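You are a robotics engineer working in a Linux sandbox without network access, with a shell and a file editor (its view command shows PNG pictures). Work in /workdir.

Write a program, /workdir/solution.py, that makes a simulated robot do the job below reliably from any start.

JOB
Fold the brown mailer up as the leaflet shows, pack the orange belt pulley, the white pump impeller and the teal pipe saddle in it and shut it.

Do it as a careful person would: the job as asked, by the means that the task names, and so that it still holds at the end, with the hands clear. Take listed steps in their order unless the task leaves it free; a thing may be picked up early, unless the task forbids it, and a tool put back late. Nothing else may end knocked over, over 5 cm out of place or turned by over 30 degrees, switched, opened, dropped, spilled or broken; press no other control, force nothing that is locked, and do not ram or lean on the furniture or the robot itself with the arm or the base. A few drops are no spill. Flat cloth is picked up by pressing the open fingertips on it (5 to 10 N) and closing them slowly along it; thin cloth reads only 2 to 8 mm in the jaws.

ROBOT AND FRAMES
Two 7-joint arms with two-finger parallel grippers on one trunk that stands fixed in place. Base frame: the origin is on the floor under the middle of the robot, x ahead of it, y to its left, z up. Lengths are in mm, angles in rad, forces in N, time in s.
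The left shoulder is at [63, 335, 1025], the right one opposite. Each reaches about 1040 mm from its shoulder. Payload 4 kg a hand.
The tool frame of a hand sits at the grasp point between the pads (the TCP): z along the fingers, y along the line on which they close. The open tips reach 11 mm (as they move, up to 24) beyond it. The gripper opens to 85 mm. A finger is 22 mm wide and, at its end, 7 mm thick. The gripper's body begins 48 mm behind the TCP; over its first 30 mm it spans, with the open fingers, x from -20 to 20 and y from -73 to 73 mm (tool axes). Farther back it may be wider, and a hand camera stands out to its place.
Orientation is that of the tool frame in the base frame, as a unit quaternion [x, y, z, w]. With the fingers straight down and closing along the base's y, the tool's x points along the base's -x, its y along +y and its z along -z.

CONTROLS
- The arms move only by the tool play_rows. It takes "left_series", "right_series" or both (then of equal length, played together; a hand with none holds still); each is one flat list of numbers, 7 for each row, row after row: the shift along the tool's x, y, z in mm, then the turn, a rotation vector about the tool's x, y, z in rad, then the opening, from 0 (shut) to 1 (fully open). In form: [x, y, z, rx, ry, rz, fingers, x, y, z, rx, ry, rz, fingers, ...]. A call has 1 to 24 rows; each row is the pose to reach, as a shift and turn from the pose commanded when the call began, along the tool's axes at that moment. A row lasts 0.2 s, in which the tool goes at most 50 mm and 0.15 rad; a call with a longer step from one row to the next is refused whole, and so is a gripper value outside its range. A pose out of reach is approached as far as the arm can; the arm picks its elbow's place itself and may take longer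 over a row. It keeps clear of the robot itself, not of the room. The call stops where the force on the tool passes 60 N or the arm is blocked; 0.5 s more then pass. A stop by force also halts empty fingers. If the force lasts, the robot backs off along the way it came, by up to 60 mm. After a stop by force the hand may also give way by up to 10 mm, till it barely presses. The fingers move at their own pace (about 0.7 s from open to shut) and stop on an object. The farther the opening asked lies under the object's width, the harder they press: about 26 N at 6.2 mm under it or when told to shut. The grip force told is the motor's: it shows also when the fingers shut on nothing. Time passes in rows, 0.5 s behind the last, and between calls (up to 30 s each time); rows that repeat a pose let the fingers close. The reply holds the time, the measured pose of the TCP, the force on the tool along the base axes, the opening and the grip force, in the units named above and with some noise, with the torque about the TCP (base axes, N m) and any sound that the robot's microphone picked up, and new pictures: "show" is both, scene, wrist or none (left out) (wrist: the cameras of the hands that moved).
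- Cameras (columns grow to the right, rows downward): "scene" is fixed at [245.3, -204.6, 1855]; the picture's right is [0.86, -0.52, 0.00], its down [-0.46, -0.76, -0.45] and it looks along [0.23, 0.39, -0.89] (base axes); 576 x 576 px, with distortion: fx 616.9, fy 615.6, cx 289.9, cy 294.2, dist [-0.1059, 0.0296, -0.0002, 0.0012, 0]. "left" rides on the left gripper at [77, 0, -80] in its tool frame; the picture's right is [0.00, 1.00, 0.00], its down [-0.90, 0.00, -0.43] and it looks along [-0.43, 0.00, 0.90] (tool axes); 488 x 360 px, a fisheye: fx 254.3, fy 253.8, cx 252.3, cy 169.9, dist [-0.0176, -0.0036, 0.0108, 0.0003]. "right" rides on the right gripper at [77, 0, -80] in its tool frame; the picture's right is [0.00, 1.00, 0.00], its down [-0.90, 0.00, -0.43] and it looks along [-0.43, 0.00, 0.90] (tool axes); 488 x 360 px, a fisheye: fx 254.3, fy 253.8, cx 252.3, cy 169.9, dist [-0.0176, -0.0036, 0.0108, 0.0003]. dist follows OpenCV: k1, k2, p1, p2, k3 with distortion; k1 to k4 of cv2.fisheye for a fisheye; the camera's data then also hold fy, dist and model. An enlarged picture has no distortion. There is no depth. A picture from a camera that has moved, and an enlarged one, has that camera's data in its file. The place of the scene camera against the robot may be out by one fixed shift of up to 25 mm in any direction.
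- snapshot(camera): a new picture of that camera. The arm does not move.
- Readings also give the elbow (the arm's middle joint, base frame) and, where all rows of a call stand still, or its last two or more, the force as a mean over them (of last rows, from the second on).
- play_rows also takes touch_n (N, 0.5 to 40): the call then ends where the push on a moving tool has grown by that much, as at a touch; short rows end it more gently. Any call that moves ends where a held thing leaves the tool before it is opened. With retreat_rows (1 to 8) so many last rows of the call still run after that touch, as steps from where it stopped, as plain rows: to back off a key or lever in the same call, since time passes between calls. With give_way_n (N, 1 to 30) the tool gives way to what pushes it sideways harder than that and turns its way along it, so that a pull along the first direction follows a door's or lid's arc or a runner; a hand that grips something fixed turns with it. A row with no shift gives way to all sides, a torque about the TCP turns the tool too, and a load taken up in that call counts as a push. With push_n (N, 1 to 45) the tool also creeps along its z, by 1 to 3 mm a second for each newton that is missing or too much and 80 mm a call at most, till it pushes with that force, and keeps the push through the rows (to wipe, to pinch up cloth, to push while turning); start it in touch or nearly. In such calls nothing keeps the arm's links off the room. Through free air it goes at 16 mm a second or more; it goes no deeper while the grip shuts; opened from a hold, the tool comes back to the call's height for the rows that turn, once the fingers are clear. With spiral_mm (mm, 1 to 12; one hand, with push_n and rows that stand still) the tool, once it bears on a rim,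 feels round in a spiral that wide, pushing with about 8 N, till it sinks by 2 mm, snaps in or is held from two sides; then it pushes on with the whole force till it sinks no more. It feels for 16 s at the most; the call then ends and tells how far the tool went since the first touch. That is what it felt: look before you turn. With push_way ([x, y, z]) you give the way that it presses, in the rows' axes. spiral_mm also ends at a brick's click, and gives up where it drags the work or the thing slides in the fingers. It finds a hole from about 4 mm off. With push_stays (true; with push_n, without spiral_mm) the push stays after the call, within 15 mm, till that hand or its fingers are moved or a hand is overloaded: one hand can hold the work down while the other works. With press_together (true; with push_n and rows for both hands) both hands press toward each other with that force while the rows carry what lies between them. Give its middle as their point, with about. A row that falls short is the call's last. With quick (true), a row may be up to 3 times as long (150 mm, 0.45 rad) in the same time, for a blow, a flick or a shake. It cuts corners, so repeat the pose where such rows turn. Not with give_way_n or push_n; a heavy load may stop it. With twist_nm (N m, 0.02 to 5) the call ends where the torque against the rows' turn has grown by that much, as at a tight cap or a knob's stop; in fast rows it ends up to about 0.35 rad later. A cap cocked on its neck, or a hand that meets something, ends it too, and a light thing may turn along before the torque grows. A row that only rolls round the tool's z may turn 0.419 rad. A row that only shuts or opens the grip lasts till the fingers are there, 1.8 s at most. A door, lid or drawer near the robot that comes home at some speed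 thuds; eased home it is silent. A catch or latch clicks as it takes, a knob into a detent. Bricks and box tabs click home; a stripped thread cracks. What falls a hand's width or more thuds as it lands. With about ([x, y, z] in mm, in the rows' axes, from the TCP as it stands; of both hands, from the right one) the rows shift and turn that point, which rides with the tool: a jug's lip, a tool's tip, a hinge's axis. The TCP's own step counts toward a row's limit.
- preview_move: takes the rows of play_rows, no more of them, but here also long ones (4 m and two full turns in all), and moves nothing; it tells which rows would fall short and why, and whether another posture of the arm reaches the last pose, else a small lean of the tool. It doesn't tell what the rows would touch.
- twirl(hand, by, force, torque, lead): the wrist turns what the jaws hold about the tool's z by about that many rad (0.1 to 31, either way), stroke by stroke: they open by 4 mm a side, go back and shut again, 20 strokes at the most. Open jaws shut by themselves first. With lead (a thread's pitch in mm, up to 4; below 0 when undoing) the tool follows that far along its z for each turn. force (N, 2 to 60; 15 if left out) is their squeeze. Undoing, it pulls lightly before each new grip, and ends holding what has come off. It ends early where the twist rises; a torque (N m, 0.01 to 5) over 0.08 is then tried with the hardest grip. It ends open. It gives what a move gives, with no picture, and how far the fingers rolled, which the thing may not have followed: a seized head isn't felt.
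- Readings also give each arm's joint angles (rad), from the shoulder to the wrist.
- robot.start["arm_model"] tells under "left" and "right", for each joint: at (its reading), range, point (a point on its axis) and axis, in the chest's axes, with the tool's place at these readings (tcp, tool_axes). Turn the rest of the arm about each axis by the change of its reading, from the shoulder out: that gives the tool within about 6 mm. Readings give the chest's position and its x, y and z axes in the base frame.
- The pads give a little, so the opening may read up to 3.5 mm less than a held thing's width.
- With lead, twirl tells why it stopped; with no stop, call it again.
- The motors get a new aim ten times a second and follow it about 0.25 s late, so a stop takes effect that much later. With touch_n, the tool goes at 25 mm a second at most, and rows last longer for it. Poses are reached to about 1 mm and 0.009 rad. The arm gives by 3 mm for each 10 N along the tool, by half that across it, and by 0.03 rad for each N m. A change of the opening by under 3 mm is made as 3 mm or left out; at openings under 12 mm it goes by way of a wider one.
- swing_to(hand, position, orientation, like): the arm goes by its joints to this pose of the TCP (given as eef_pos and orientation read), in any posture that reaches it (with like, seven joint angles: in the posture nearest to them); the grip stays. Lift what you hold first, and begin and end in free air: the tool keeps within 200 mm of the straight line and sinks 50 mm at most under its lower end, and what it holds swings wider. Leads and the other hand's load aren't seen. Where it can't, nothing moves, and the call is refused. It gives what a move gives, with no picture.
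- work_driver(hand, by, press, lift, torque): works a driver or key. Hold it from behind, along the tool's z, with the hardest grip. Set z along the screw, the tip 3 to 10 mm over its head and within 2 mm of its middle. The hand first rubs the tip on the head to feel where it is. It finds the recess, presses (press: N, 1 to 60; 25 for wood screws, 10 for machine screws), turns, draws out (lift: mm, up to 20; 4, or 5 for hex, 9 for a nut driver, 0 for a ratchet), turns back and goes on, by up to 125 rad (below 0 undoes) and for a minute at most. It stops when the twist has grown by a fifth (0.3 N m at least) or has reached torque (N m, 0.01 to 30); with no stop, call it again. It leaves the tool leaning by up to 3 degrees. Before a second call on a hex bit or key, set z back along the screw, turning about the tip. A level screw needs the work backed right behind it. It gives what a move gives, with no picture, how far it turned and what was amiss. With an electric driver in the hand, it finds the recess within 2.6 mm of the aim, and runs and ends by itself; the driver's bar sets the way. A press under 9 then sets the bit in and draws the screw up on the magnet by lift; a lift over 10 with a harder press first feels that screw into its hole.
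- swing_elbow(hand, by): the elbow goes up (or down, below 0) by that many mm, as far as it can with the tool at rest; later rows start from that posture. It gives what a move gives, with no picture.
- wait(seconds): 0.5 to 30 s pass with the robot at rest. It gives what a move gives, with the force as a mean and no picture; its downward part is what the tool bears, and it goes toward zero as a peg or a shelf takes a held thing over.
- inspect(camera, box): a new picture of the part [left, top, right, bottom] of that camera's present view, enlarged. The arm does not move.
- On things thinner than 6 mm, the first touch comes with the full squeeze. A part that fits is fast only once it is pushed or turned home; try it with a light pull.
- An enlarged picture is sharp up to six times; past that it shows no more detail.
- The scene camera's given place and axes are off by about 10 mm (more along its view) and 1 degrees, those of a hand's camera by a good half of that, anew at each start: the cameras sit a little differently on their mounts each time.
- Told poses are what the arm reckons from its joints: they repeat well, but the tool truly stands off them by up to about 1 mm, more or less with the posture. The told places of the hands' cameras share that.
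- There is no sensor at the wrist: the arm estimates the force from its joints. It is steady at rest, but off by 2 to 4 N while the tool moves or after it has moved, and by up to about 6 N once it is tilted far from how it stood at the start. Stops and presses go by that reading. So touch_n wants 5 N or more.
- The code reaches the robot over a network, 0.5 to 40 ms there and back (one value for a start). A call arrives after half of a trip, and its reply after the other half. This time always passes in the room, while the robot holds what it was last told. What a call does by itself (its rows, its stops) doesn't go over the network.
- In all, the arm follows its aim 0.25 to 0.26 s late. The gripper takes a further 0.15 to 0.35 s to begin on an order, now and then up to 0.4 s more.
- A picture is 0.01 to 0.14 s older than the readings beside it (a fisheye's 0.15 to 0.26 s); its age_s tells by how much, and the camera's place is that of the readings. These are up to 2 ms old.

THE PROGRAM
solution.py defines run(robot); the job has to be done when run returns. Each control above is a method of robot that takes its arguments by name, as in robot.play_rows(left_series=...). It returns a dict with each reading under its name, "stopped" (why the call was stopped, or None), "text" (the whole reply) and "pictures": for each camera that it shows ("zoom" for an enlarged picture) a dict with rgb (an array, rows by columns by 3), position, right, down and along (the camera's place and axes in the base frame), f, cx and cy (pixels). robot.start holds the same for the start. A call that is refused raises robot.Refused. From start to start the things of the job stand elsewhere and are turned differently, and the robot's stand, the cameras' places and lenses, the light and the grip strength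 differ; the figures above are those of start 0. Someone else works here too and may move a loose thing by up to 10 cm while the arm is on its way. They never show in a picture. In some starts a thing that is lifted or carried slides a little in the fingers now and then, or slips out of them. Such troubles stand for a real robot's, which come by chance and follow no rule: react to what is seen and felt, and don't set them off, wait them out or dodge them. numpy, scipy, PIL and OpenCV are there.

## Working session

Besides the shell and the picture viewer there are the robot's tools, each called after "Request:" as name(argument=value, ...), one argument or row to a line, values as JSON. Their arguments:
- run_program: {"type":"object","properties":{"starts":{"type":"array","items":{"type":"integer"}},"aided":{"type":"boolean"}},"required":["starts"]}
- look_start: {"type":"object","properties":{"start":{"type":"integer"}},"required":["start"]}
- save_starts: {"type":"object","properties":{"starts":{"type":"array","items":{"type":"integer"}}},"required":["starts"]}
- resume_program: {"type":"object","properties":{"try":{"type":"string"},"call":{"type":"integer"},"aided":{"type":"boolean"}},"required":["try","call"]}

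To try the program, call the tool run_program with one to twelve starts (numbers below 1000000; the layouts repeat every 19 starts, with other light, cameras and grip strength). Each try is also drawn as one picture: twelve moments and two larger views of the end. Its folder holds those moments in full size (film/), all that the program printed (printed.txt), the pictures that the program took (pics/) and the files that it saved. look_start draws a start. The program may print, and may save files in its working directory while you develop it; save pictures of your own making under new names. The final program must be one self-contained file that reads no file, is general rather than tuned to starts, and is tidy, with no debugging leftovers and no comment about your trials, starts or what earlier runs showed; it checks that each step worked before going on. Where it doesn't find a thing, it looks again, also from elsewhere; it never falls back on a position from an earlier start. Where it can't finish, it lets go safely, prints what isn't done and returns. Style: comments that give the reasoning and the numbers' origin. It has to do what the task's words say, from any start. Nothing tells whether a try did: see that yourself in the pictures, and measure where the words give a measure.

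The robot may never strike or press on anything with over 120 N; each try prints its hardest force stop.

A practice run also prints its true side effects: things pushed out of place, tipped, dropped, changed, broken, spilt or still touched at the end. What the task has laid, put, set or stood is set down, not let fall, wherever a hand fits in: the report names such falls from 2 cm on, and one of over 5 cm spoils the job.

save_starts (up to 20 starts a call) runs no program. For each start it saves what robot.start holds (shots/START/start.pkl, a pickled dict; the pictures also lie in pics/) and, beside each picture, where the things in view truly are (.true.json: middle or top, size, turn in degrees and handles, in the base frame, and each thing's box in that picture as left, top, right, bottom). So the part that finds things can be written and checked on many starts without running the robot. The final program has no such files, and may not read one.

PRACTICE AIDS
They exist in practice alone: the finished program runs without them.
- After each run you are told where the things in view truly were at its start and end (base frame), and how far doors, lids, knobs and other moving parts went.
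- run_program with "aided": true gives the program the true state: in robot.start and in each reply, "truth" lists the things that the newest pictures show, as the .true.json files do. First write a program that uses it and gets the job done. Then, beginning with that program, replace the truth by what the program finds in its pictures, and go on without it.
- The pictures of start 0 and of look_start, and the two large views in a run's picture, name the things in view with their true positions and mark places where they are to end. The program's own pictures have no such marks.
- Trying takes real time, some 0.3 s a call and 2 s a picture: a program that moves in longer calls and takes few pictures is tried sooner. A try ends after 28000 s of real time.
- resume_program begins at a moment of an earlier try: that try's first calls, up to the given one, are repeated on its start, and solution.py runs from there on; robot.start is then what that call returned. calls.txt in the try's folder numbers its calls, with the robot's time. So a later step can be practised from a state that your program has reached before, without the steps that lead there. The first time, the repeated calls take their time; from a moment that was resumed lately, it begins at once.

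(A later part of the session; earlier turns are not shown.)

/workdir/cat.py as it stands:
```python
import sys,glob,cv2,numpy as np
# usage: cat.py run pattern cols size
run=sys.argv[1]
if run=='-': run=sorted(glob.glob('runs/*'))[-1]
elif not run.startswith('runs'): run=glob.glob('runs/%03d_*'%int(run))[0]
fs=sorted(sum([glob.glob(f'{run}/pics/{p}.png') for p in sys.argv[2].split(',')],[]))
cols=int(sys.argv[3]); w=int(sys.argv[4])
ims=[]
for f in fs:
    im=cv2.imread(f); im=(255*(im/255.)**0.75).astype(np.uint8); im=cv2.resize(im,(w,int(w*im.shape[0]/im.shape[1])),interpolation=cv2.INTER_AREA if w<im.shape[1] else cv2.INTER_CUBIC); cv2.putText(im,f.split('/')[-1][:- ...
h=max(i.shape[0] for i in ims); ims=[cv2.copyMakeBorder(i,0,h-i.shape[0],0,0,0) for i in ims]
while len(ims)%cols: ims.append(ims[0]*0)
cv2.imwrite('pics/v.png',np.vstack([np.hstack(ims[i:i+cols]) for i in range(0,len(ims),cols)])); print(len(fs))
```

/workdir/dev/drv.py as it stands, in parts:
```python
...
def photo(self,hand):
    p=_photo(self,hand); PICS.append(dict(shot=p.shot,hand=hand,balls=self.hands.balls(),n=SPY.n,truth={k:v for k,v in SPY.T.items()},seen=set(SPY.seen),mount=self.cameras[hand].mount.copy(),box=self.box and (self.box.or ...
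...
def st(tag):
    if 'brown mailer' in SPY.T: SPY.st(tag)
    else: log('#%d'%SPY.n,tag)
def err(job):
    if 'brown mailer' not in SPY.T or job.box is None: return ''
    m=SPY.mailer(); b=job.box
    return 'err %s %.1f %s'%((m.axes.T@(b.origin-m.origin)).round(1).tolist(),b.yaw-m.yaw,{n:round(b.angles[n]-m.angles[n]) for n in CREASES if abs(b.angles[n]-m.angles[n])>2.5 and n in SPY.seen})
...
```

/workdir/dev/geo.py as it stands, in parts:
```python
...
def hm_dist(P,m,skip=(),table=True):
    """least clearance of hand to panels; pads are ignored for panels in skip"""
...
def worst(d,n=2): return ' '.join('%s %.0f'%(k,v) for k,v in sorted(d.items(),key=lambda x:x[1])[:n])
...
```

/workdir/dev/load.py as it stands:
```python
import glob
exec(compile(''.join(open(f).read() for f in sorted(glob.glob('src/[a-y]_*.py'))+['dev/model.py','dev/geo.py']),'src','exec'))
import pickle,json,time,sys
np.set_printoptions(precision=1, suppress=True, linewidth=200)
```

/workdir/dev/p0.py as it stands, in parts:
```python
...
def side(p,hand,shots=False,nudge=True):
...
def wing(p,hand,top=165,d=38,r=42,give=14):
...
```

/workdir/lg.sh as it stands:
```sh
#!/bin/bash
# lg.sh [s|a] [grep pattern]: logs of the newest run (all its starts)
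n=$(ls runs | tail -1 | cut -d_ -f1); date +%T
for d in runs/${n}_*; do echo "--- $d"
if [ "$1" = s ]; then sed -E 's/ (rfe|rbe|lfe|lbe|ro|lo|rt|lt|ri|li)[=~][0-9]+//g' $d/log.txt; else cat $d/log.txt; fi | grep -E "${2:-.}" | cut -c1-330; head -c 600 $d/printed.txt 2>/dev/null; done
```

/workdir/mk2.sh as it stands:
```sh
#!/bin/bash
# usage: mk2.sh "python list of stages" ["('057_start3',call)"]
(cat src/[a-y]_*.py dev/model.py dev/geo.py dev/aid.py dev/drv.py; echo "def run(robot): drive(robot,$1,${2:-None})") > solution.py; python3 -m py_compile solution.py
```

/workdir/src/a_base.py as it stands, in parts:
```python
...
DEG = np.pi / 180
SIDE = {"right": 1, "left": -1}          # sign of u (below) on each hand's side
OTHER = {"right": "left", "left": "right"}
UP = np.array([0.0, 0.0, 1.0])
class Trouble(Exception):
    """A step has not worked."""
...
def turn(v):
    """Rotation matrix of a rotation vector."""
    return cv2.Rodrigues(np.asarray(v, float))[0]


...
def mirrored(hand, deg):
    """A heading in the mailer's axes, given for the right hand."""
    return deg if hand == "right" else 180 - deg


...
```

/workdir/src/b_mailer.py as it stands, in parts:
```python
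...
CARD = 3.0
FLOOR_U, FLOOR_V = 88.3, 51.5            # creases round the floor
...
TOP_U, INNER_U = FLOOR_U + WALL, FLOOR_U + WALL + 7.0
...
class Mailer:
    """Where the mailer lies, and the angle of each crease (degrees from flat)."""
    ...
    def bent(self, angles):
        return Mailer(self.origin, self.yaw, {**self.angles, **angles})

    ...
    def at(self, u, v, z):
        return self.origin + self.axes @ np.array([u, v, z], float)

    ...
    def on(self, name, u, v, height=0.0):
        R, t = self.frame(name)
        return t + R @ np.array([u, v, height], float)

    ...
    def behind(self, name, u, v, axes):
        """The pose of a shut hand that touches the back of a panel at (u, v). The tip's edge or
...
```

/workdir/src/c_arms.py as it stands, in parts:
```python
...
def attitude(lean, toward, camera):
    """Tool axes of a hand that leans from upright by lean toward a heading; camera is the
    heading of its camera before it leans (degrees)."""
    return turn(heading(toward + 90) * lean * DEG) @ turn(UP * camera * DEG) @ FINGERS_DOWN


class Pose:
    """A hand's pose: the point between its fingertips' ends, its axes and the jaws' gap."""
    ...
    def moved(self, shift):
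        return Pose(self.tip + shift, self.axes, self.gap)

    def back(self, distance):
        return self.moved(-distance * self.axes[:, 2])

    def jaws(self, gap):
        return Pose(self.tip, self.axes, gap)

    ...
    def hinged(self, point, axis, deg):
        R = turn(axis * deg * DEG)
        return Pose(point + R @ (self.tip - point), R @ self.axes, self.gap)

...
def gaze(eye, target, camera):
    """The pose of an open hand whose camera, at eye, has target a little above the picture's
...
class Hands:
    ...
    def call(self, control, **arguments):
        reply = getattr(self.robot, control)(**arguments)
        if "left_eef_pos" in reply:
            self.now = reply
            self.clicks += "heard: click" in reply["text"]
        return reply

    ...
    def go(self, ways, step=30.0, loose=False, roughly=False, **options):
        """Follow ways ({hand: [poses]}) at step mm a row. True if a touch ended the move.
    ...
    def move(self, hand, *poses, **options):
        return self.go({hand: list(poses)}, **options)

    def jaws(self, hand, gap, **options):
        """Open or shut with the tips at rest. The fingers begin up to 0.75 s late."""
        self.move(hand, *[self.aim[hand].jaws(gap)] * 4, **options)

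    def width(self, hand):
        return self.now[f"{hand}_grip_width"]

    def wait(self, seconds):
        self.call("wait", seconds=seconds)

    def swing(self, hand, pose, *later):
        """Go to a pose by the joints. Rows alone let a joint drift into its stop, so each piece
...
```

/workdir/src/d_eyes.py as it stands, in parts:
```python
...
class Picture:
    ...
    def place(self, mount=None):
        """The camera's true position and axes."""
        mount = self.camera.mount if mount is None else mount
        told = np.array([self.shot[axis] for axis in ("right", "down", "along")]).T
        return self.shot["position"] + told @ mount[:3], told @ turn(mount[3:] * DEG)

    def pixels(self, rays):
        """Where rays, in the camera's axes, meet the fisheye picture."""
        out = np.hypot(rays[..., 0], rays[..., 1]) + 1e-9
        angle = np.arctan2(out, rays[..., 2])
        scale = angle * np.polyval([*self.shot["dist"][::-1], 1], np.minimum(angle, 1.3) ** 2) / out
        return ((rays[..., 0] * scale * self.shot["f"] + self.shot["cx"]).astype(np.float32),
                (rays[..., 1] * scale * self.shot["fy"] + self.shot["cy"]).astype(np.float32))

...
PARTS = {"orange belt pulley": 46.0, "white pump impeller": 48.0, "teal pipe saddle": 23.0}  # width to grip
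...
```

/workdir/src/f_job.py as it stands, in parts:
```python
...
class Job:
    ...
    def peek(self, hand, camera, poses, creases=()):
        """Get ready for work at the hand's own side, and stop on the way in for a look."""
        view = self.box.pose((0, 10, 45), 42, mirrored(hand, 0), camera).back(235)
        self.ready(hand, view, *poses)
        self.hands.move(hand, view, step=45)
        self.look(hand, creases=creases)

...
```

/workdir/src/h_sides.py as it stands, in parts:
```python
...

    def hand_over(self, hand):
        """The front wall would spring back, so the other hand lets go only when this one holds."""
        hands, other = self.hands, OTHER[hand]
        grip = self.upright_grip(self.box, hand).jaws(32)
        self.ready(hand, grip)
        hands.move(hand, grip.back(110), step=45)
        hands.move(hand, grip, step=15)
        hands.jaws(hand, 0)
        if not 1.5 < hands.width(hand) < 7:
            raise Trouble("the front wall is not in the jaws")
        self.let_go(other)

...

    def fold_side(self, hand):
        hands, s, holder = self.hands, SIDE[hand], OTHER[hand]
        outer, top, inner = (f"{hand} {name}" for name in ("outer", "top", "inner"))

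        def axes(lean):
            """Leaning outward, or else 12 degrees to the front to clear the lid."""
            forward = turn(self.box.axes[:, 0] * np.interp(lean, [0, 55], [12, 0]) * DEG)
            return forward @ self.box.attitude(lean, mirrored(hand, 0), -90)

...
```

```bash
cd /workdir && ./lg.sh a | sed -E 's/ d\[[-0-9,]*\]//g'
```

```text
05:29:29
--- runs/069_start29
#110 peek err [-0.0, 0.7, -0.0] 0.9 {'right back ear': 5} | front=90 back=77 lid=-12 tuck~-2 rbe=-23 lbe~-22 | [445, 220, 742] -91 0 | R[30,-51,42] f[-1,1,1] g3 L[-158,8,220] f[-1,0,0] g0 | hh130 q0.28l6 el1080 sw60,40
#113 left front ear | front=91 back=77 lid~-12 tuck~-2 rbe=-23 lfe=162 lbe=-22 | [445, 220, 742] -91 0 | R[30,-52,42] f[-2,0,3] g3 L[-52,-27,12] f[-1,-1,-1] g0 | hh70 q0.62l4 el1149 sw59,49
#118 left back ear | front=90 back=74 lid=-12 tuck~-2 rbe~-23 lfe=94 lbe=154 | [445, 220, 742] -91 0 | R[30,-51,42] f[-2,2,2] g3 L[-49,27,19] f[-4,-2,0] g0 | hh70 q0.62l4 el1127 sw59,50
#120 == fold_ears left 36s err [-0.0, 0.7, -0.0] 0.9 {'back': 4, 'right back ear': 5, 'left front ear': 7} | front=91 back=74 lid~-12 tuck~-2 rbe=-23 lfe=84 lbe=89 | [445, 220, 742] -91 0 | R[30,-51,42] f[-4,2,2] g3 L[-154,30,33] f[0,-2,0] g0 | hh87 q0.78l4 el1146 sw59,48
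#129 == hand_over left 19s err [1.0, -0.3, -0.0] -0.1 {'back': 3, 'left front ear': 7} | front=89 back=75 lid=-12 tuck~-2 rbe~-22 lfe=84 lbe=89 | [446, 221, 742] -90 0 | R[380,-1,290] f[-2,1,2] g30 L[-47,-52,42] f[-1,0,1] g3 | hh16 q0.36l4 el1187 sw61,23
#135 peek err [-0.5, 1.0, -0.0] -0.1 {'left front ear': 7} | front=89 back=75 lid=-12 tuck~-2 rbe~-22 lfe=84 lbe=89 | [446, 221, 742] -90 0 | R[158,10,220] f[-3,1,1] g0 L[-47,-52,42] f[-1,0,0] g3 | hh217 q0.36l4 el1330 sw27,23
#138 right front ear | front=89 back=76 lid~-12 tuck~-2 rfe=156 rbe=-22 lfe=84 lbe=89 | [445, 221, 742] -90 0 | R[51,-23,12] f[-4,4,0] g0 L[-47,-51,42] f[-1,-2,2] g3 | hh94 q0.31r4 el1109 sw59,23
#143 right back ear | front=89 back=74 lid=-12 tuck~-2 rfe=90 rbe=161 lfe=84 lbe=89 | [447, 223, 742] -90 1 | R[50,32,20] f[-2,0,0] g0 L[-46,-53,43] f[-2,0,2] g3 | hh94 q0.36l4 el1109 sw55,23
#145 == fold_ears right 39s err [0.5, 1.0, -0.0] -0.1 {'left front ear': 7} | front=89 back~74 lid~-12 tuck~-2 rfe=90 rbe=94 lfe=84 lbe=89 | [446, 222, 742] -90 1 | R[153,35,34] f[-3,1,0] g0 L[-47,-52,42] f[0,-1,2] g3 | hh113 q0.36l4 el1124 sw55,23
#147 nudged | front=89 back=89 lid=-12 tuck~-2 rfe=90 rbe=94 lfe=84 lbe=89 | [446, 222, 742] -90 1 | R[61,65,52] f[-3,4,3] g0 L[-46,-52,42] f[0,-1,1] g3 | hh142 q0.36l4 el1122 sw45,23
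#150 == nudge_back_wall right 9s err [0.5, 1.0, -0.0] -0.1 {'back': -3, 'left front ear': 7} | front=89 back=89 lid~-12 tuck~-2 rfe~90 rbe=94 lfe=84 lbe=89 | [446, 222, 742] -90 1 | R[154,87,46] f[-3,2,1] g0 L[-46,-52,42] f[0,0,1] g3 | hh142 q0.36l4 el1133 sw46,23
#156 peek err [-0.3, -0.4, -0.0] 0.2 {'back': -3, 'lid': 3, 'left front ear': 7} | front=89 back=87 lid=-12 tuck~-2 rfe=90 rbe~94 lfe=84 lbe=89 | [446, 222, 742] -90 1 | R[158,10,219] f[-1,2,1] g0 L[-47,-52,42] f[-1,-2,1] g3 | hh217 q0.36l4 el1289 sw56,23
#161 curled | front=89 back=86 lid~-12 tuck~-2 rfe=90 rbe=90 ro=89 rt=98 ri=43 lfe=84 lbe=89 | [446, 222, 741] -90 0 | R[47,3,40] f[-3,1,4] g0 L[-46,-51,41] f[0,-1,2] g3 | hh74 q0.35l4 el1066 sw24,23
#163 away | front=89 back=86 lid~-12 tuck~-2 rfe=89 rbe=88 ro=49 rt=56 ri=22 lfe=84 lbe=89 | [446, 222, 742] -90 0 | R[178,0,82] f[-1,2,0] g64 L[-46,-51,42] f[-1,-1,0] g3 | hh74 q0.36l4 el1155 sw61,23
#165 l0 | front=89 back=85 lid~-12 tuck~-2 rfe=89 rbe=89 ro=89 rt=93 ri=32 lfe=84 lbe=89 | [447, 222, 742] -90 0 | R[63,-2,40] f[1,2,3] g56 L[-46,-52,42] f[0,0,0] g3 | hh53 q0.36l4 el1276 sw17,23
#167 shut | front=90 back=86 lid~-12 tuck~-2 rfe=90 rbe=90 ro=90 rt=70 ri=110 lfe=84 lbe=89 | [447, 222, 742] -90 0 | R[85,-1,25] f[-1,0,7] g9 L[-46,-52,41] f[0,1,0] g3 | hh72 q0.35l4 el1283 sw17,23
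   #171 heard: click
#171 pressed | front=90 back~86 lid=-12 tuck~-2 rfe=90 rbe=90 ro=90 rt=94 ri=86 lfe=84 lbe=89 | [447, 222, 741] -90 0 | R[83,-7,72] f[3,-1,18] g0 L[-46,-52,41] f[-2,2,-2] g3 | hh72 q0.36l4 el1281 sw18,23
#172 == fold_side right 50s err [-0.3, -0.4, -0.0] 0.2 {'lid': 3, 'left front ear': 7} | front=90 back=88 lid=-12 tuck~-2 rfe=89 rbe~90 ro=90 rt=94 ri=86 lfe=84 lbe=89 | [446, 222, 742] -90 0 | R[85,-5,130] f[-2,2,1] g0 L[-46,-51,41] f[-2,0,1] g3 | hh80 q0.36l4 el1327 sw18,23
#181 == hand_over right 18s err [-0.3, -0.4, -0.0] 0.2 {'lid': 3, 'left front ear': 7} | front=90 back=89 lid=-12 tuck~-2 rfe=90 rbe=89 ro=90 rt=94 ri=86 lfe=84 lbe=89 | [446, 222, 742] -90 0 | R[31,-52,42] f[-2,2,2] g3 L[-380,0,290] f[-1,-2,0] g30 | hh46 q0.36l4 el1298 sw23,14
#187 peek err [0.3, -0.8, -0.0] 0.2 {'back': -3, 'lid': 3, 'left front ear': 7} | front=90 back=89 lid=-12 tuck~-2 rfe=90 rbe=89 ro=90 rt=94 ri=86 lfe=84 lbe~89 | [446, 222, 742] -90 0 | R[31,-52,43] f[-2,3,2] g3 L[-158,9,221] f[-3,-1,1] g0 | hh159 q0.22l6 el1299 sw23,11
#192 curled | front=90 back=89 lid~-12 tuck~-2 rfe=90 rbe~89 ro=90 rt=94 ri=86 lfe=90 lbe=90 lo=90 lt=99 li=41 | [445, 223, 741] -90 0 | R[31,-51,42] f[-3,2,2] g3 L[-45,3,40] f[0,-2,4] g0 | hh27 q0.34l4 el1186 sw23,7
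#194 away | front=90 back=89 lid~-12 tuck~-2 rfe=90 rbe=89 ro=90 rt=94 ri=86 lfe~90 lbe~89 lo=50 lt=56 li=20 | [446, 221, 741] -90 0 | R[30,-52,42] f[-1,2,5] g3 L[-178,-2,82] f[-2,-1,0] g64 | hh34 q0.34l4 el1260 sw23,17
#196 l0 | front=90 back=89 lid~-12 tuck~-2 rfe=90 rbe~89 ro=90 rt=94 ri=86 lfe=90 lbe=89 lo=89 lt=94 li=30 | [446, 221, 741] -90 0 | R[30,-52,42] f[0,1,5] g3 L[-63,-2,40] f[-1,-2,1] g56 | hh18 q0.13l7 el1299 sw23,-4
#198 shut | front=90 back~89 lid~-12 tuck~-2 rfe=90 rbe=89 ro=90 rt=94 ri=86 lfe=89 lbe=89 lo=89 lt=82 li=87 | [446, 223, 741] -90 0 | R[30,-52,42] f[-6,2,2] g3 L[-81,-2,25] f[4,-2,7] g19 | hh36 q0.26l4 el1298 sw23,-3
#202 pressed | front=90 back~89 lid~-12 tuck~-2 rfe=90 rbe~89 ro=90 rt=94 ri=86 lfe=89 lbe=89 lo=50 lt=62 li=56 | [445, 221, 741] -90 0 | R[30,-51,42] f[-2,1,3] g3 L[-84,-6,72] f[-1,-6,27] g0 | hh10 q0.25l4 el1298 sw23,-9
#203 FAILED | front=90 back=89 lid=-12 tuck~-2 rfe=90 rbe=89 ro=90 rt=94 ri=86 lfe~89 lbe~89 lo~50 lt=57 li=48 | [445, 222, 741] -90 0 | R[31,-51,42] f[-2,1,3] g3 L[-83,-5,130] f[-1,0,0] g0 | hh28 q0.19l7 el1299 sw23,-10
Trouble("the left side wall's tab did not click") drive:1319 fold_side:1165
```

```bash
cd /workdir
ls runs/*/pics/*zoom* 2>/dev/null | head -20; ls shots | head -30; ls pics
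```

```text
runs/002_start4/pics/001_zoom.json
runs/002_start4/pics/001_zoom.png
runs/002_start4/pics/002_zoom.json
runs/002_start4/pics/002_zoom.png
runs/002_start4/pics/003_zoom.json
runs/002_start4/pics/003_zoom.png
runs/002_start4/pics/004_zoom.json
runs/002_start4/pics/004_zoom.png
runs/002_start4/pics/005_zoom.json
runs/002_start4/pics/005_zoom.png
runs/002_start4/pics/006_zoom.json
runs/002_start4/pics/006_zoom.png
runs/002_start4/pics/007_zoom.json
runs/002_start4/pics/007_zoom.png
runs/003_start15/pics/003_zoom.json
runs/003_start15/pics/003_zoom.png
runs/003_start15/pics/004_zoom.json
runs/003_start15/pics/004_zoom.png
runs/003_start15/pics/005_zoom.json
runs/003_start15/pics/005_zoom.png
0
1
10
11
12
13
14
15
16
17
18
2
3
4
5
6
7
8
9
all_a.png
all_b.png
all_c.png
grip.png
leaf.png
ortho.png
v.png
```

```bash
cd /workdir && python3 - <<'E'
s=open('src/h_sides.py').read()
a=s.index("    def fold_side(self, hand):")
s=s[:a]+'''    def side_axes(self, hand, lean):
        """Leaning outward, or else 12 degrees to the front to clear the lid."""
        forward = turn(self.box.axes[:, 0] * np.interp(lean, [0, 55], [12, 0]) * DEG)
        return forward @ self.box.attitude(lean, mirrored(hand, 0), -90)

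    def finger(self, hand, u, z, lean, gap=0.0):
        """The pose with the outer finger's end at (u, z), halfway along the hand's side."""
        inward = self.box.axes @ [-SIDE[hand] * np.cos(lean * DEG), 0, np.sin(lean * DEG)]
        return Pose(self.box.at(SIDE[hand] * u, 0, z) + inward * gap / 2, self.side_axes(hand, lean), gap)

    def curl_side(self, hand):
        """An open finger would be folded in by the stiff new creases, so the shut tip breaks them first."""
        hands, s, holder = self.hands, SIDE[hand], OTHER[hand]
        outer, top, inner = (f"{hand} {name}" for name in ("outer", "top", "inner"))

        def finger(*place):
            return self.finger(hand, *place)

        def curling(a, b, c, r, lean):
            return self.box.bent({outer: a, top: b, inner: c}).behind(
                inner, s * (INNER_U + r), 0, self.side_axes(hand, lean))

        self.peek(hand, -90, [finger(262, 12, 55), finger(47, 109, 55), finger(45, 40, 15), finger(47, 109, 55),
                              finger(150, 50, 55), finger(70, 76, 50), finger(62, 40, 0), finger(84, 14, 0)],
                  ["back", "lid"])
        st('peek '+err(self))
        box, grip = self.box, hands.aim[holder]

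        def rolled(angle):
            return grip.hinged(box.at(-s * FLOOR_U, 0, CARD / 2), -s * box.axes[:, 1], angle)

        # The holder rolls the mailer a little, so that a finger gets under the side.
        hands.go({hand: [finger(262, 90, 45), finger(262, 12, 55)], holder: [grip, rolled(12)]}, step=35)
        st('rolled')
        hands.move(hand, finger(212, 12, 55), step=15)
        hands.go({hand: [finger(210, 35, 55), curling(20, 12, 10, 50, 55)], holder: [rolled(6), grip]}, step=8)
        curl = [(35, 15, 12, 49, 55), (50, 19, 15, 48, 55), (70, 24, 19, 46, 55), (90, 30, 24, 45, 55),
                (90, 50, 40, 44, 40), (90, 65, 52, 44, 25), (90, 80, 62, 44, 15)]
        hands.move(hand, *[curling(*stage) for stage in curl], step=11)
        st('curled')
        hands.wait(3)
        hands.move(hand, *[curling(*stage) for stage in (curl[-2], curl[-3], (75, 40, 35, 44, 55))], step=17)

    def lock_side(self, hand):
        """Roll the side over the ears and send its tab home. True if it clicked."""
        hands, s, clicks = self.hands, SIDE[hand], self.hands.clicks

        def finger(*place):
            return self.finger(hand, *place)

        def raising(angle, r, gap, lean):
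            point = self.box.bent({f"{hand} outer": angle}).on(f"{hand} outer", s * (FLOOR_U + r), 0, -2.7)
            u, _, z = (point - self.box.origin) @ self.box.axes
            return finger(s * u, z, lean, gap)

        hands.move(hand, finger(130, 125, 55), finger(185, 125, 55), raising(28, 120, 64, 55), step=17)
        # The outer finger stands the wall up; the inner one comes down on the flap and draws it in.
        hands.move(hand, *[raising(*stage) for stage in (
            (30, 80, 70, 55), (35, 52, 70, 55), (50, 50, 70, 55), (65, 50, 70, 55), (75, 48, 70, 50),
            (85, 48, 70, 50), (91, 48, 70, 50), (91, 44, 64, 25), (91, 38, 56, 0))], step=8, loose=True)
        st('l0')
        # The tab rubs over the floor on its way to the slot, and jams unless pushed from close by.
        hands.move(hand, *[finger(91, z, 0, gap) for gap, z in (
            (50, 33), (44, 27), (44, 23), (37, 18), (31, 14), (31, 13), (26, 13), (22, 13), (18, 13), (14, 13))],
            step=6, loose=True)
        for _ in range(4):
            hands.move(hand, finger(90, 14, 0, 14), loose=True)
            hands.move(hand, *[finger(90, 14, 0, 10).jaws(0)] * 6, loose=True)
            st('shut')
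            if hands.width(hand) < 12:
                break
            hands.jaws(hand, hands.width(hand) + 4, loose=True)
        hands.jaws(hand, 30, loose=True)
        hands.move(hand, hands.aim[hand].back(90), loose=True)
        above = Pose(self.box.at(s * 84, -5, 100), self.side_axes(hand, 0))
        hands.move(hand, above, above, above, above.moved(-22 * UP), loose=True)
        hands.move(hand, *[above.moved(-38 * UP)] * 2, step=3, loose=True)
        st('pressed')
        hands.move(hand, above.moved(30 * UP), loose=True)
        return hands.clicks > clicks

    def fold_side(self, hand):
        self.curl_side(hand)
        if not any(self.lock_side(hand) for _ in range(3)):
            raise Trouble(f"the {hand} side wall's tab did not click")
        self.box = self.box.bent({f"{hand} outer": 90, f"{hand} top": 93, f"{hand} inner": 87, "back": 89})

    @staticmethod
    def side_grip(box, hand):
        """Leaning forward, clear of the lid's wing."""
        return box.pose((SIDE[hand] * 85, -15, 46), 25, -90, -90)

    def hold_side(self, hand):
        hands, grip = self.hands, self.side_grip(self.box, hand).jaws(34)
        hands.move(hand, grip.back(90))
        hands.move(hand, grip, step=15)
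        hands.jaws(hand, 0)
        if not 7 < hands.width(hand) < 14:
            raise Trouble("the side wall is not in the jaws")
'''
s=s.replace('''    def hand_over(self, hand):''','''    def hand_over(self, hand):''')
open('src/h_sides.py','w').write(s)
open('dev/z.py','w').write('''
def zoom_parts(self):
    hands=self.hands
    for name in PARTS:
        c=np.array(SPY.T[name]['centre'],float)
        for k,eye in enumerate(([ -20,0,170],[-120,60,120])):
            pose=gaze(c+eye,c,0 if k==0 else 180)
            hands.swing('right',pose); p=self.photo('right')
            pos,ax=p.place(); x,y=p.pixels(((c-pos)@ax)[None]); x,y=float(x[0]),float(y[0])
            hands.call('inspect',camera='right',box=[x-55,y-55,x+55,y+55])
Job.zoom_parts=zoom_parts
''')
E
sed -i 's#dev/drv.py;#dev/drv.py dev/z.py;#' mk2.sh
./mk2.sh "[('fold_side','right'),('hold_side','right'),('let_go','left'),('fold_side','left'),('let_go','right'),'zoom_parts']" "('069_start29',150)"
```

```text
(no output)
```

Request:
resume_program(
  try="069_start29",
  call=150,
  aided=true,
)

```text
start 29: the program ran to its end; ended at 573 s after 87 calls; force stops 0; side effects: none; picture: runs/070_start29/film.png
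truly, at the start (base frame, mm): brown mailer middle [385.0, 143.0, 741.0], turned -36.0 degrees; orange belt pulley middle [521.0, -115.0, 752.0], turned -172.0 degrees; brown mailer inside top [388.0, 147.0, 743.0], turned -36.0 degrees; white pump impeller middle [530.0, -185.0, 752.0], turned -172.0 degrees; teal pipe saddle middle [539.0, -254.0, 752.0], turned -172.0 degrees; brown mailer lid middle [486.0, 280.0, 741.0], turned to -0.0 degrees (shut 90.0, open 0.0); brown mailer back wall middle [436.0, 212.0, 741.0], turned to -0.0 degrees (shut 90.0, open 0.0); brown mailer right lid wing middle [568.0, 218.0, 741.0], turned to 0.0 degrees (shut 90.0, open 0.0); brown mailer right back ear middle [522.0, 147.0, 741.0], turned to 0.0 degrees (shut 90.0, open 0.0); brown mailer tuck flap middle [534.0, 344.0, 741.0], turned to -0.0 degrees (shut 90.0, open 0.0); brown mailer left lid wing middle [404.0, 340.0, 741.0], turned to 0.0 degrees (shut 90.0, open 0.0); brown mailer left back ear middle [349.0, 275.0, 741.0], turned to 0.0 degrees (shut 90.0, open 0.0); brown mailer right outer wall middle [484.0, 70.0, 741.0], turned to -0.0 degrees (shut 90.0, open 0.0); brown mailer right wall top middle [514.0, 48.0, 741.0], turned to -0.0 degrees (shut 90.0, open 0.0); brown mailer left outer wall middle [287.0, 216.0, 741.0], turned to -0.0 degrees (shut 90.0, open 0.0); grey order tray middle [530.0, -185.0, 744.0], turned -172.0 degrees
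truly, at the end (base frame, mm): brown mailer middle [447.0, 223.0, 742.0], turned -90.0 degrees; orange belt pulley middle [521.0, -115.0, 752.0], turned -172.0 degrees; brown mailer inside top [451.0, 223.0, 743.0], turned -90.0 degrees; white pump impeller middle [530.0, -185.0, 752.0], turned -172.0 degrees; teal pipe saddle middle [539.0, -254.0, 752.0], turned -172.0 degrees; brown mailer left lid wing middle [510.0, 325.0, 858.0], turned to 0.9 degrees (shut 90.0, open 0.0); brown mailer left wall top middle [446.0, 308.0, 809.0], turned to 94.9 degrees (shut 90.0, open 0.0); grey order tray middle [530.0, -185.0, 744.0], turned -172.0 degrees; brown mailer left inner wall middle [446.0, 304.0, 776.0], turned to 84.4 degrees (shut 90.0, open 0.0); brown mailer left outer wall middle [446.0, 311.0, 776.0], turned to 89.6 degrees (shut 90.0, open 0.0); brown mailer lid middle [511.0, 223.0, 858.0], turned to -11.9 degrees (shut 90.0, open 0.0); brown mailer left front ear middle [417.0, 307.0, 774.0], turned to 89.4 degrees (shut 90.0, open 0.0); brown mailer left back ear middle [476.0, 308.0, 774.0], turned to 89.4 degrees (shut 90.0, open 0.0); brown mailer tuck flap middle [529.0, 223.0, 936.0], turned to -1.0 degrees (shut 90.0, open 0.0); brown mailer front wall middle [395.0, 222.0, 775.0], turned to 89.2 degrees (shut 90.0, open 0.0); brown mailer back wall middle [499.0, 223.0, 776.0], turned to 89.0 degrees (shut 90.0, open 0.0)
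truly, parts that move: brown mailer lid turns from 90 (shut) to 0 (open) degrees: -0 at the start, -12 to -0 on the way, -11.9 at the end; brown mailer back wall turns from 90 (shut) to 0 (open) degrees: -0 at the start, -0 to 89 on the way, 89 at the end; brown mailer right lid wing turns from 90 (shut) to 0 (open) degrees: 0 at the start, 0 to 0.3 on the way, 0.2 at the end; brown mailer right back ear turns from 90 (shut) to 0 (open) degrees: 0 at the start, -22.7 to 161.4 on the way, 89.4 at the end; brown mailer tuck flap turns from 90 (shut) to 0 (open) degrees: -0 at the start, -1 to -0 on the way, -1 at the end; brown mailer left lid wing turns from 90 (shut) to 0 (open) degrees: 0 at the start, 0 to 1.2 on the way, 0.9 at the end; brown mailer left back ear turns from 90 (shut) to 0 (open) degrees: 0 at the start, -21.7 to 154.3 on the way, 89.4 at the end; brown mailer right outer wall turns from 90 (shut) to 0 (open) degrees: -0 at the start, -0 to 90.4 on the way, 89.6 at the end
```

```bash
cd /workdir && ./lg.sh a | sed -E 's/ d\[[-0-9,]*\]//g; s/ (rfe|rbe|lfe|lbe|tuck|lid)[=~]-?[0-9]+//g'; python3 cat.py - '*zoom*' 3 330
```

```text
05:36:22
--- runs/070_start29
#156 peek err [-0.1, -0.3, -0.0] 0.2 {'lid': 3, 'left front ear': 7} | front=89 back=87 | [446, 222, 742] -90 1 | R[158,11,220] f[-1,1,1] g0 L[-46,-52,42] f[-1,-2,0] g3 | hh216 q0.36l4 el1141 sw56,23
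#157 rolled | front=89 back=87 lo=12 | [446, 223, 760] -90 12 | R[262,2,12] f[-4,0,-1] g0 L[-54,-51,50] f[1,-1,1] g3 | hh312 q0.42l4 el1066 sw69,31
#161 curled | front=89 back=86 ro=90 rt=98 ri=39 | [447, 222, 742] -90 0 | R[45,4,42] f[-4,1,4] g0 L[-46,-52,42] f[1,-1,0] g3 | hh75 q0.35l4 el1090 sw23,23
#166 l0 | front=89 back=86 ro=90 rt=94 ri=29 | [447, 222, 742] -90 1 | R[62,0,41] f[0,1,3] g55 L[-47,-52,42] f[-2,-1,-1] g3 | hh54 q0.35l4 el1153 sw17,23
#169 shut | front=89 back=86 ro=90 rt=71 ri=109 | [447, 222, 742] -90 0 | R[85,0,15] f[-1,-2,4] g9 L[-47,-52,42] f[0,0,-1] g3 | hh67 q0.35l4 el1278 sw16,23
   #172 heard: click
#173 pressed | front=90 back~86 ro=90 rt=94 ri=86 | [447, 222, 742] -90 0 | R[81,-6,72] f[2,-2,19] g0 L[-46,-52,42] f[0,0,-2] g3 | hh69 q0.36l4 el1277 sw17,23
#174 == fold_side right 55s err [-0.1, -0.3, -0.0] 0.2 {'lid': 3, 'left front ear': 7} | front=90 back=88 ro=90 rt=94 ri=86 | [446, 222, 742] -90 0 | R[84,-4,131] f[-1,1,1] g0 L[-47,-51,42] f[-1,-1,0] g3 | hh79 q0.36l4 el1327 sw18,23
#177 == hold_side right 5s err [-0.1, -0.3, -0.0] 0.2 {'left front ear': 7} | front=89 back=88 ro=90 rt=94 ri=86 | [446, 222, 742] -90 0 | R[84,-14,47] f[1,2,1] g10 L[-47,-51,42] f[-1,0,0] g3 | hh77 q0.36l4 el1315 sw5,23
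#180 == let_go left 5s err [0.9, -0.3, -0.0] 0.2 {'lid': 3, 'left front ear': 7} | front=89 back=89 ro=90 rt=94 ri=86 | [446, 223, 742] -90 0 | R[85,-14,47] f[0,0,0] g10 L[-379,0,291] f[-1,0,0] g30 | hh78 q0.36l4 el1315 sw5,15
#186 peek err [0.1, 0.4, -0.0] 0.2 {'back': -3, 'lid': 4, 'left front ear': 7} | front=89 back=89 ro=90 rt=94 ri=86 | [446, 223, 742] -90 0 | R[85,-14,47] f[0,0,0] g10 L[-156,9,219] f[0,-2,0] g0 | hh201 q0.22l6 el1315 sw5,11
#187 rolled | front=89 back=89 ro=90 rt=94 ri=86 | [447, 221, 760] -90 12 | R[92,-15,46] f[0,1,1] g10 L[-264,-1,11] f[-1,-1,-1] g0 | hh331 q0.64l6 el1185 sw0,14
#191 curled | front~89 back=89 ro=90 rt=94 ri=87 lo=90 lt=99 li=41 | [446, 224, 742] -89 0 | R[86,-15,47] f[-2,0,3] g10 L[-44,5,40] f[1,0,1] g0 | hh38 q0.34l4 el1203 sw6,6
#196 l0 | front=89 back~89 ro=90 rt=94 ri=87 lo=89 lt=94 li=31 | [447, 223, 742] -90 0 | R[86,-15,46] f[0,0,1] g10 L[-62,0,39] f[-2,-2,2] g55 | hh22 q0.11l7 el1260 sw6,-4
#199 shut | front=89 back~89 ro=90 rt=94 ri=87 lo=90 lt=70 li=110 | [447, 223, 742] -90 0 | R[86,-15,47] f[-2,2,1] g10 L[-85,-1,14] f[1,-1,2] g9 | hh47 q0.24l4 el1314 sw6,-3
   #203 heard: click
#203 pressed | front~89 back~89 ro=90 rt=94 ri=87 lo=90 lt=95 li=84 | [447, 223, 742] -90 0 | R[85,-15,47] f[-3,0,0] g10 L[-83,-5,72] f[0,-7,28] g0 | hh48 q0.25l4 el1314 sw6,-9
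#204 == fold_side left 45s err [0.1, -0.6, -0.0] 0.2 {'left inner': 3} | front=89 back~89 ro=90 rt=94 ri=87 lo=90 lt=95 li=84 | [447, 223, 742] -90 0 | R[86,-15,47] f[-1,0,0] g10 L[-84,-6,129] f[-1,-1,0] g0 | hh80 q0.19l7 el1315 sw6,-10
#207 == let_go right 2s err [0.1, -0.6, -0.0] 0.2 {'lid': 4, 'left inner': 3} | front=89 back=89 ro~90 rt=93 ri~87 lo=90 lt=95 li=84 | [447, 223, 742] -90 0 | R[380,-1,291] f[-1,1,2] g30 L[-84,-6,129] f[-1,-1,0] g0 | hh72 q0.18l7 el1315 sw8,-10
#237 == zoom_parts 35s err [0.1, -0.6, -0.0] 0.2 {'lid': 4, 'left inner': 3} | front=89 back=89 ro~90 rt~93 ri~87 lo=90 lt=95 li=84 | [447, 223, 742] -90 0 | R[450,80,94] f[0,2,2] g85 L[-84,-6,129] f[-1,0,-1] g0 | hh194 q0.18l7 el1318 sw25,-10
6
```

View /workdir/pics/v.png

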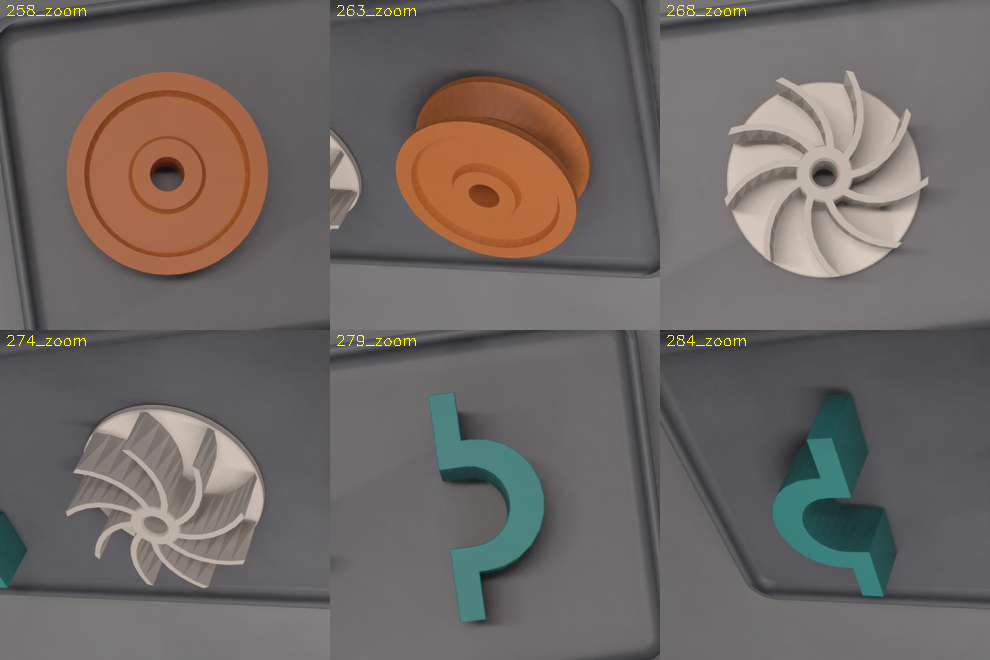

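```bash
cd /workdir; python3 - <<'E'
import json,glob,numpy as np
for s in range(19):
    T={}
    for f in glob.glob(f'shots/{s}/**/*.true.json',recursive=True):
        d=json.load(open(f)); d=d if isinstance(d,list) else d.get('things',d)
        for t in d: T[t['name']]=t
    g=lambda n:(T[n].get('centre') or T[n].get('middle')) if n in T else None
    print(s,*[[int(x) for x in g(n)[:2]] if g(n) else None for n in ('brown mailer','orange belt pulley','white pump impeller','teal pipe saddle')],T.get('grey order tray',{}).get('yaw'),T.get('teal pipe saddle',{}).get('yaw'))
E
```

```text
0 [462, 342] [661, -88] [592, -99] [524, -110] None 99.0
1 [349, 47] [374, -289] [431, -249] [489, -210] -56.0 -56.0
2 [477, 189] [555, -273] [604, -223] [652, -173] None -44.0
3 [453, 190] [531, -239] [526, -169] [522, -100] None 4.0
4 [456, 70] [583, -349] [592, -279] [601, -211] -7.0 -7.0
5 [444, 212] [442, -139] [512, -146] [581, -152] -95.0 -95.0
6 [447, 66] [626, -198] [576, -248] [527, -296] 135.0 135.0
7 [454, 176] [704, -168] [634, -171] [565, -173] 92.0 92.0
8 [390, 113] [398, -281] [346, -234] [295, -187] 48.0 48.0
9 [430, 183] [416, -165] [410, -96] [403, -26] 5.0 5.0
10 [385, 143] [521, -115] [530, -185] [539, -254] None -172.0
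11 [450, 6] [614, -311] [545, -309] [475, -307] 89.0 89.0
12 [453, 98] [599, -322] [570, -259] [541, -196] 25.0 25.0
13 [502, 78] [444, -357] [481, -298] [518, -239] None -32.0
14 [416, 256] [597, -94] [632, -155] [667, -215] -150.0 -150.0
15 [479, 160] [561, -141] [631, -139] [701, -137] -89.0 -89.0
16 [432, 213] [469, -156] [538, -169] [606, -183] -101.0 -101.0
17 [423, 126] [446, -186] [516, -186] [585, -185] None -90.0
18 [419, 194] [502, -338] [516, -270] [530, -202] None -11.0
```

```bash
cd /workdir && cat > dev/t15.py <<'E'
exec(open('dev/load.py').read())
A={'front':90,'back':89,'lid':-12}
for h in SIDE: A.update({f'{h} outer':90,f'{h} top':93,f'{h} inner':87,f'{h} front ear':90,f'{h} back ear':90})
m=Mailer([480,130,740],-90,A)
for u,v,tilt,gap in ((39,13,15,56),(39,13,18,56),(39,13,21,56),(39,13,24,56),(39,13,21,48),(0,-21,0,60),(0,-24,0,60)):
    P=m.pose((u,v,3+5+24*np.sin(tilt*DEG)),tilt,180,-90,gap)
    print(u,v,tilt,gap,[worst({k:x for k,x in hm_dist(P.back(b),m).items() if k not in('table','floor')},2) for b in (0,20,50)])
m=m.bent({'lid':0}); print(worst(hm_dist(m.pose((39,13,15),21,180,-90,56),m),4))
E
python3 dev/t15.py
```

```text
39 13 15 56 ['lid -8 tuck 0', 'tuck -3 lid -3', 'tuck 3 lid 19']
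39 13 18 56 ['lid -8 tuck 1', 'tuck -4 lid -4', 'tuck 3 lid 17']
39 13 21 56 ['lid -8 tuck 2', 'lid -4 tuck -4', 'tuck 2 lid 15']
39 13 24 56 ['lid -9 tuck 3', 'lid -4 tuck -4', 'tuck 2 lid 13']
39 13 21 48 ['lid -8 tuck 1', 'tuck -4 lid -4', 'tuck 3 lid 17']
0 -21 0 60 ['front 10 right inner 16', 'front 10 right inner 19', 'front 18 tuck 36']
0 -24 0 60 ['front 7 right inner 16', 'front 7 right inner 19', 'front 15 tuck 39']
lid -18 tuck -4 floor 1 right top 8
```

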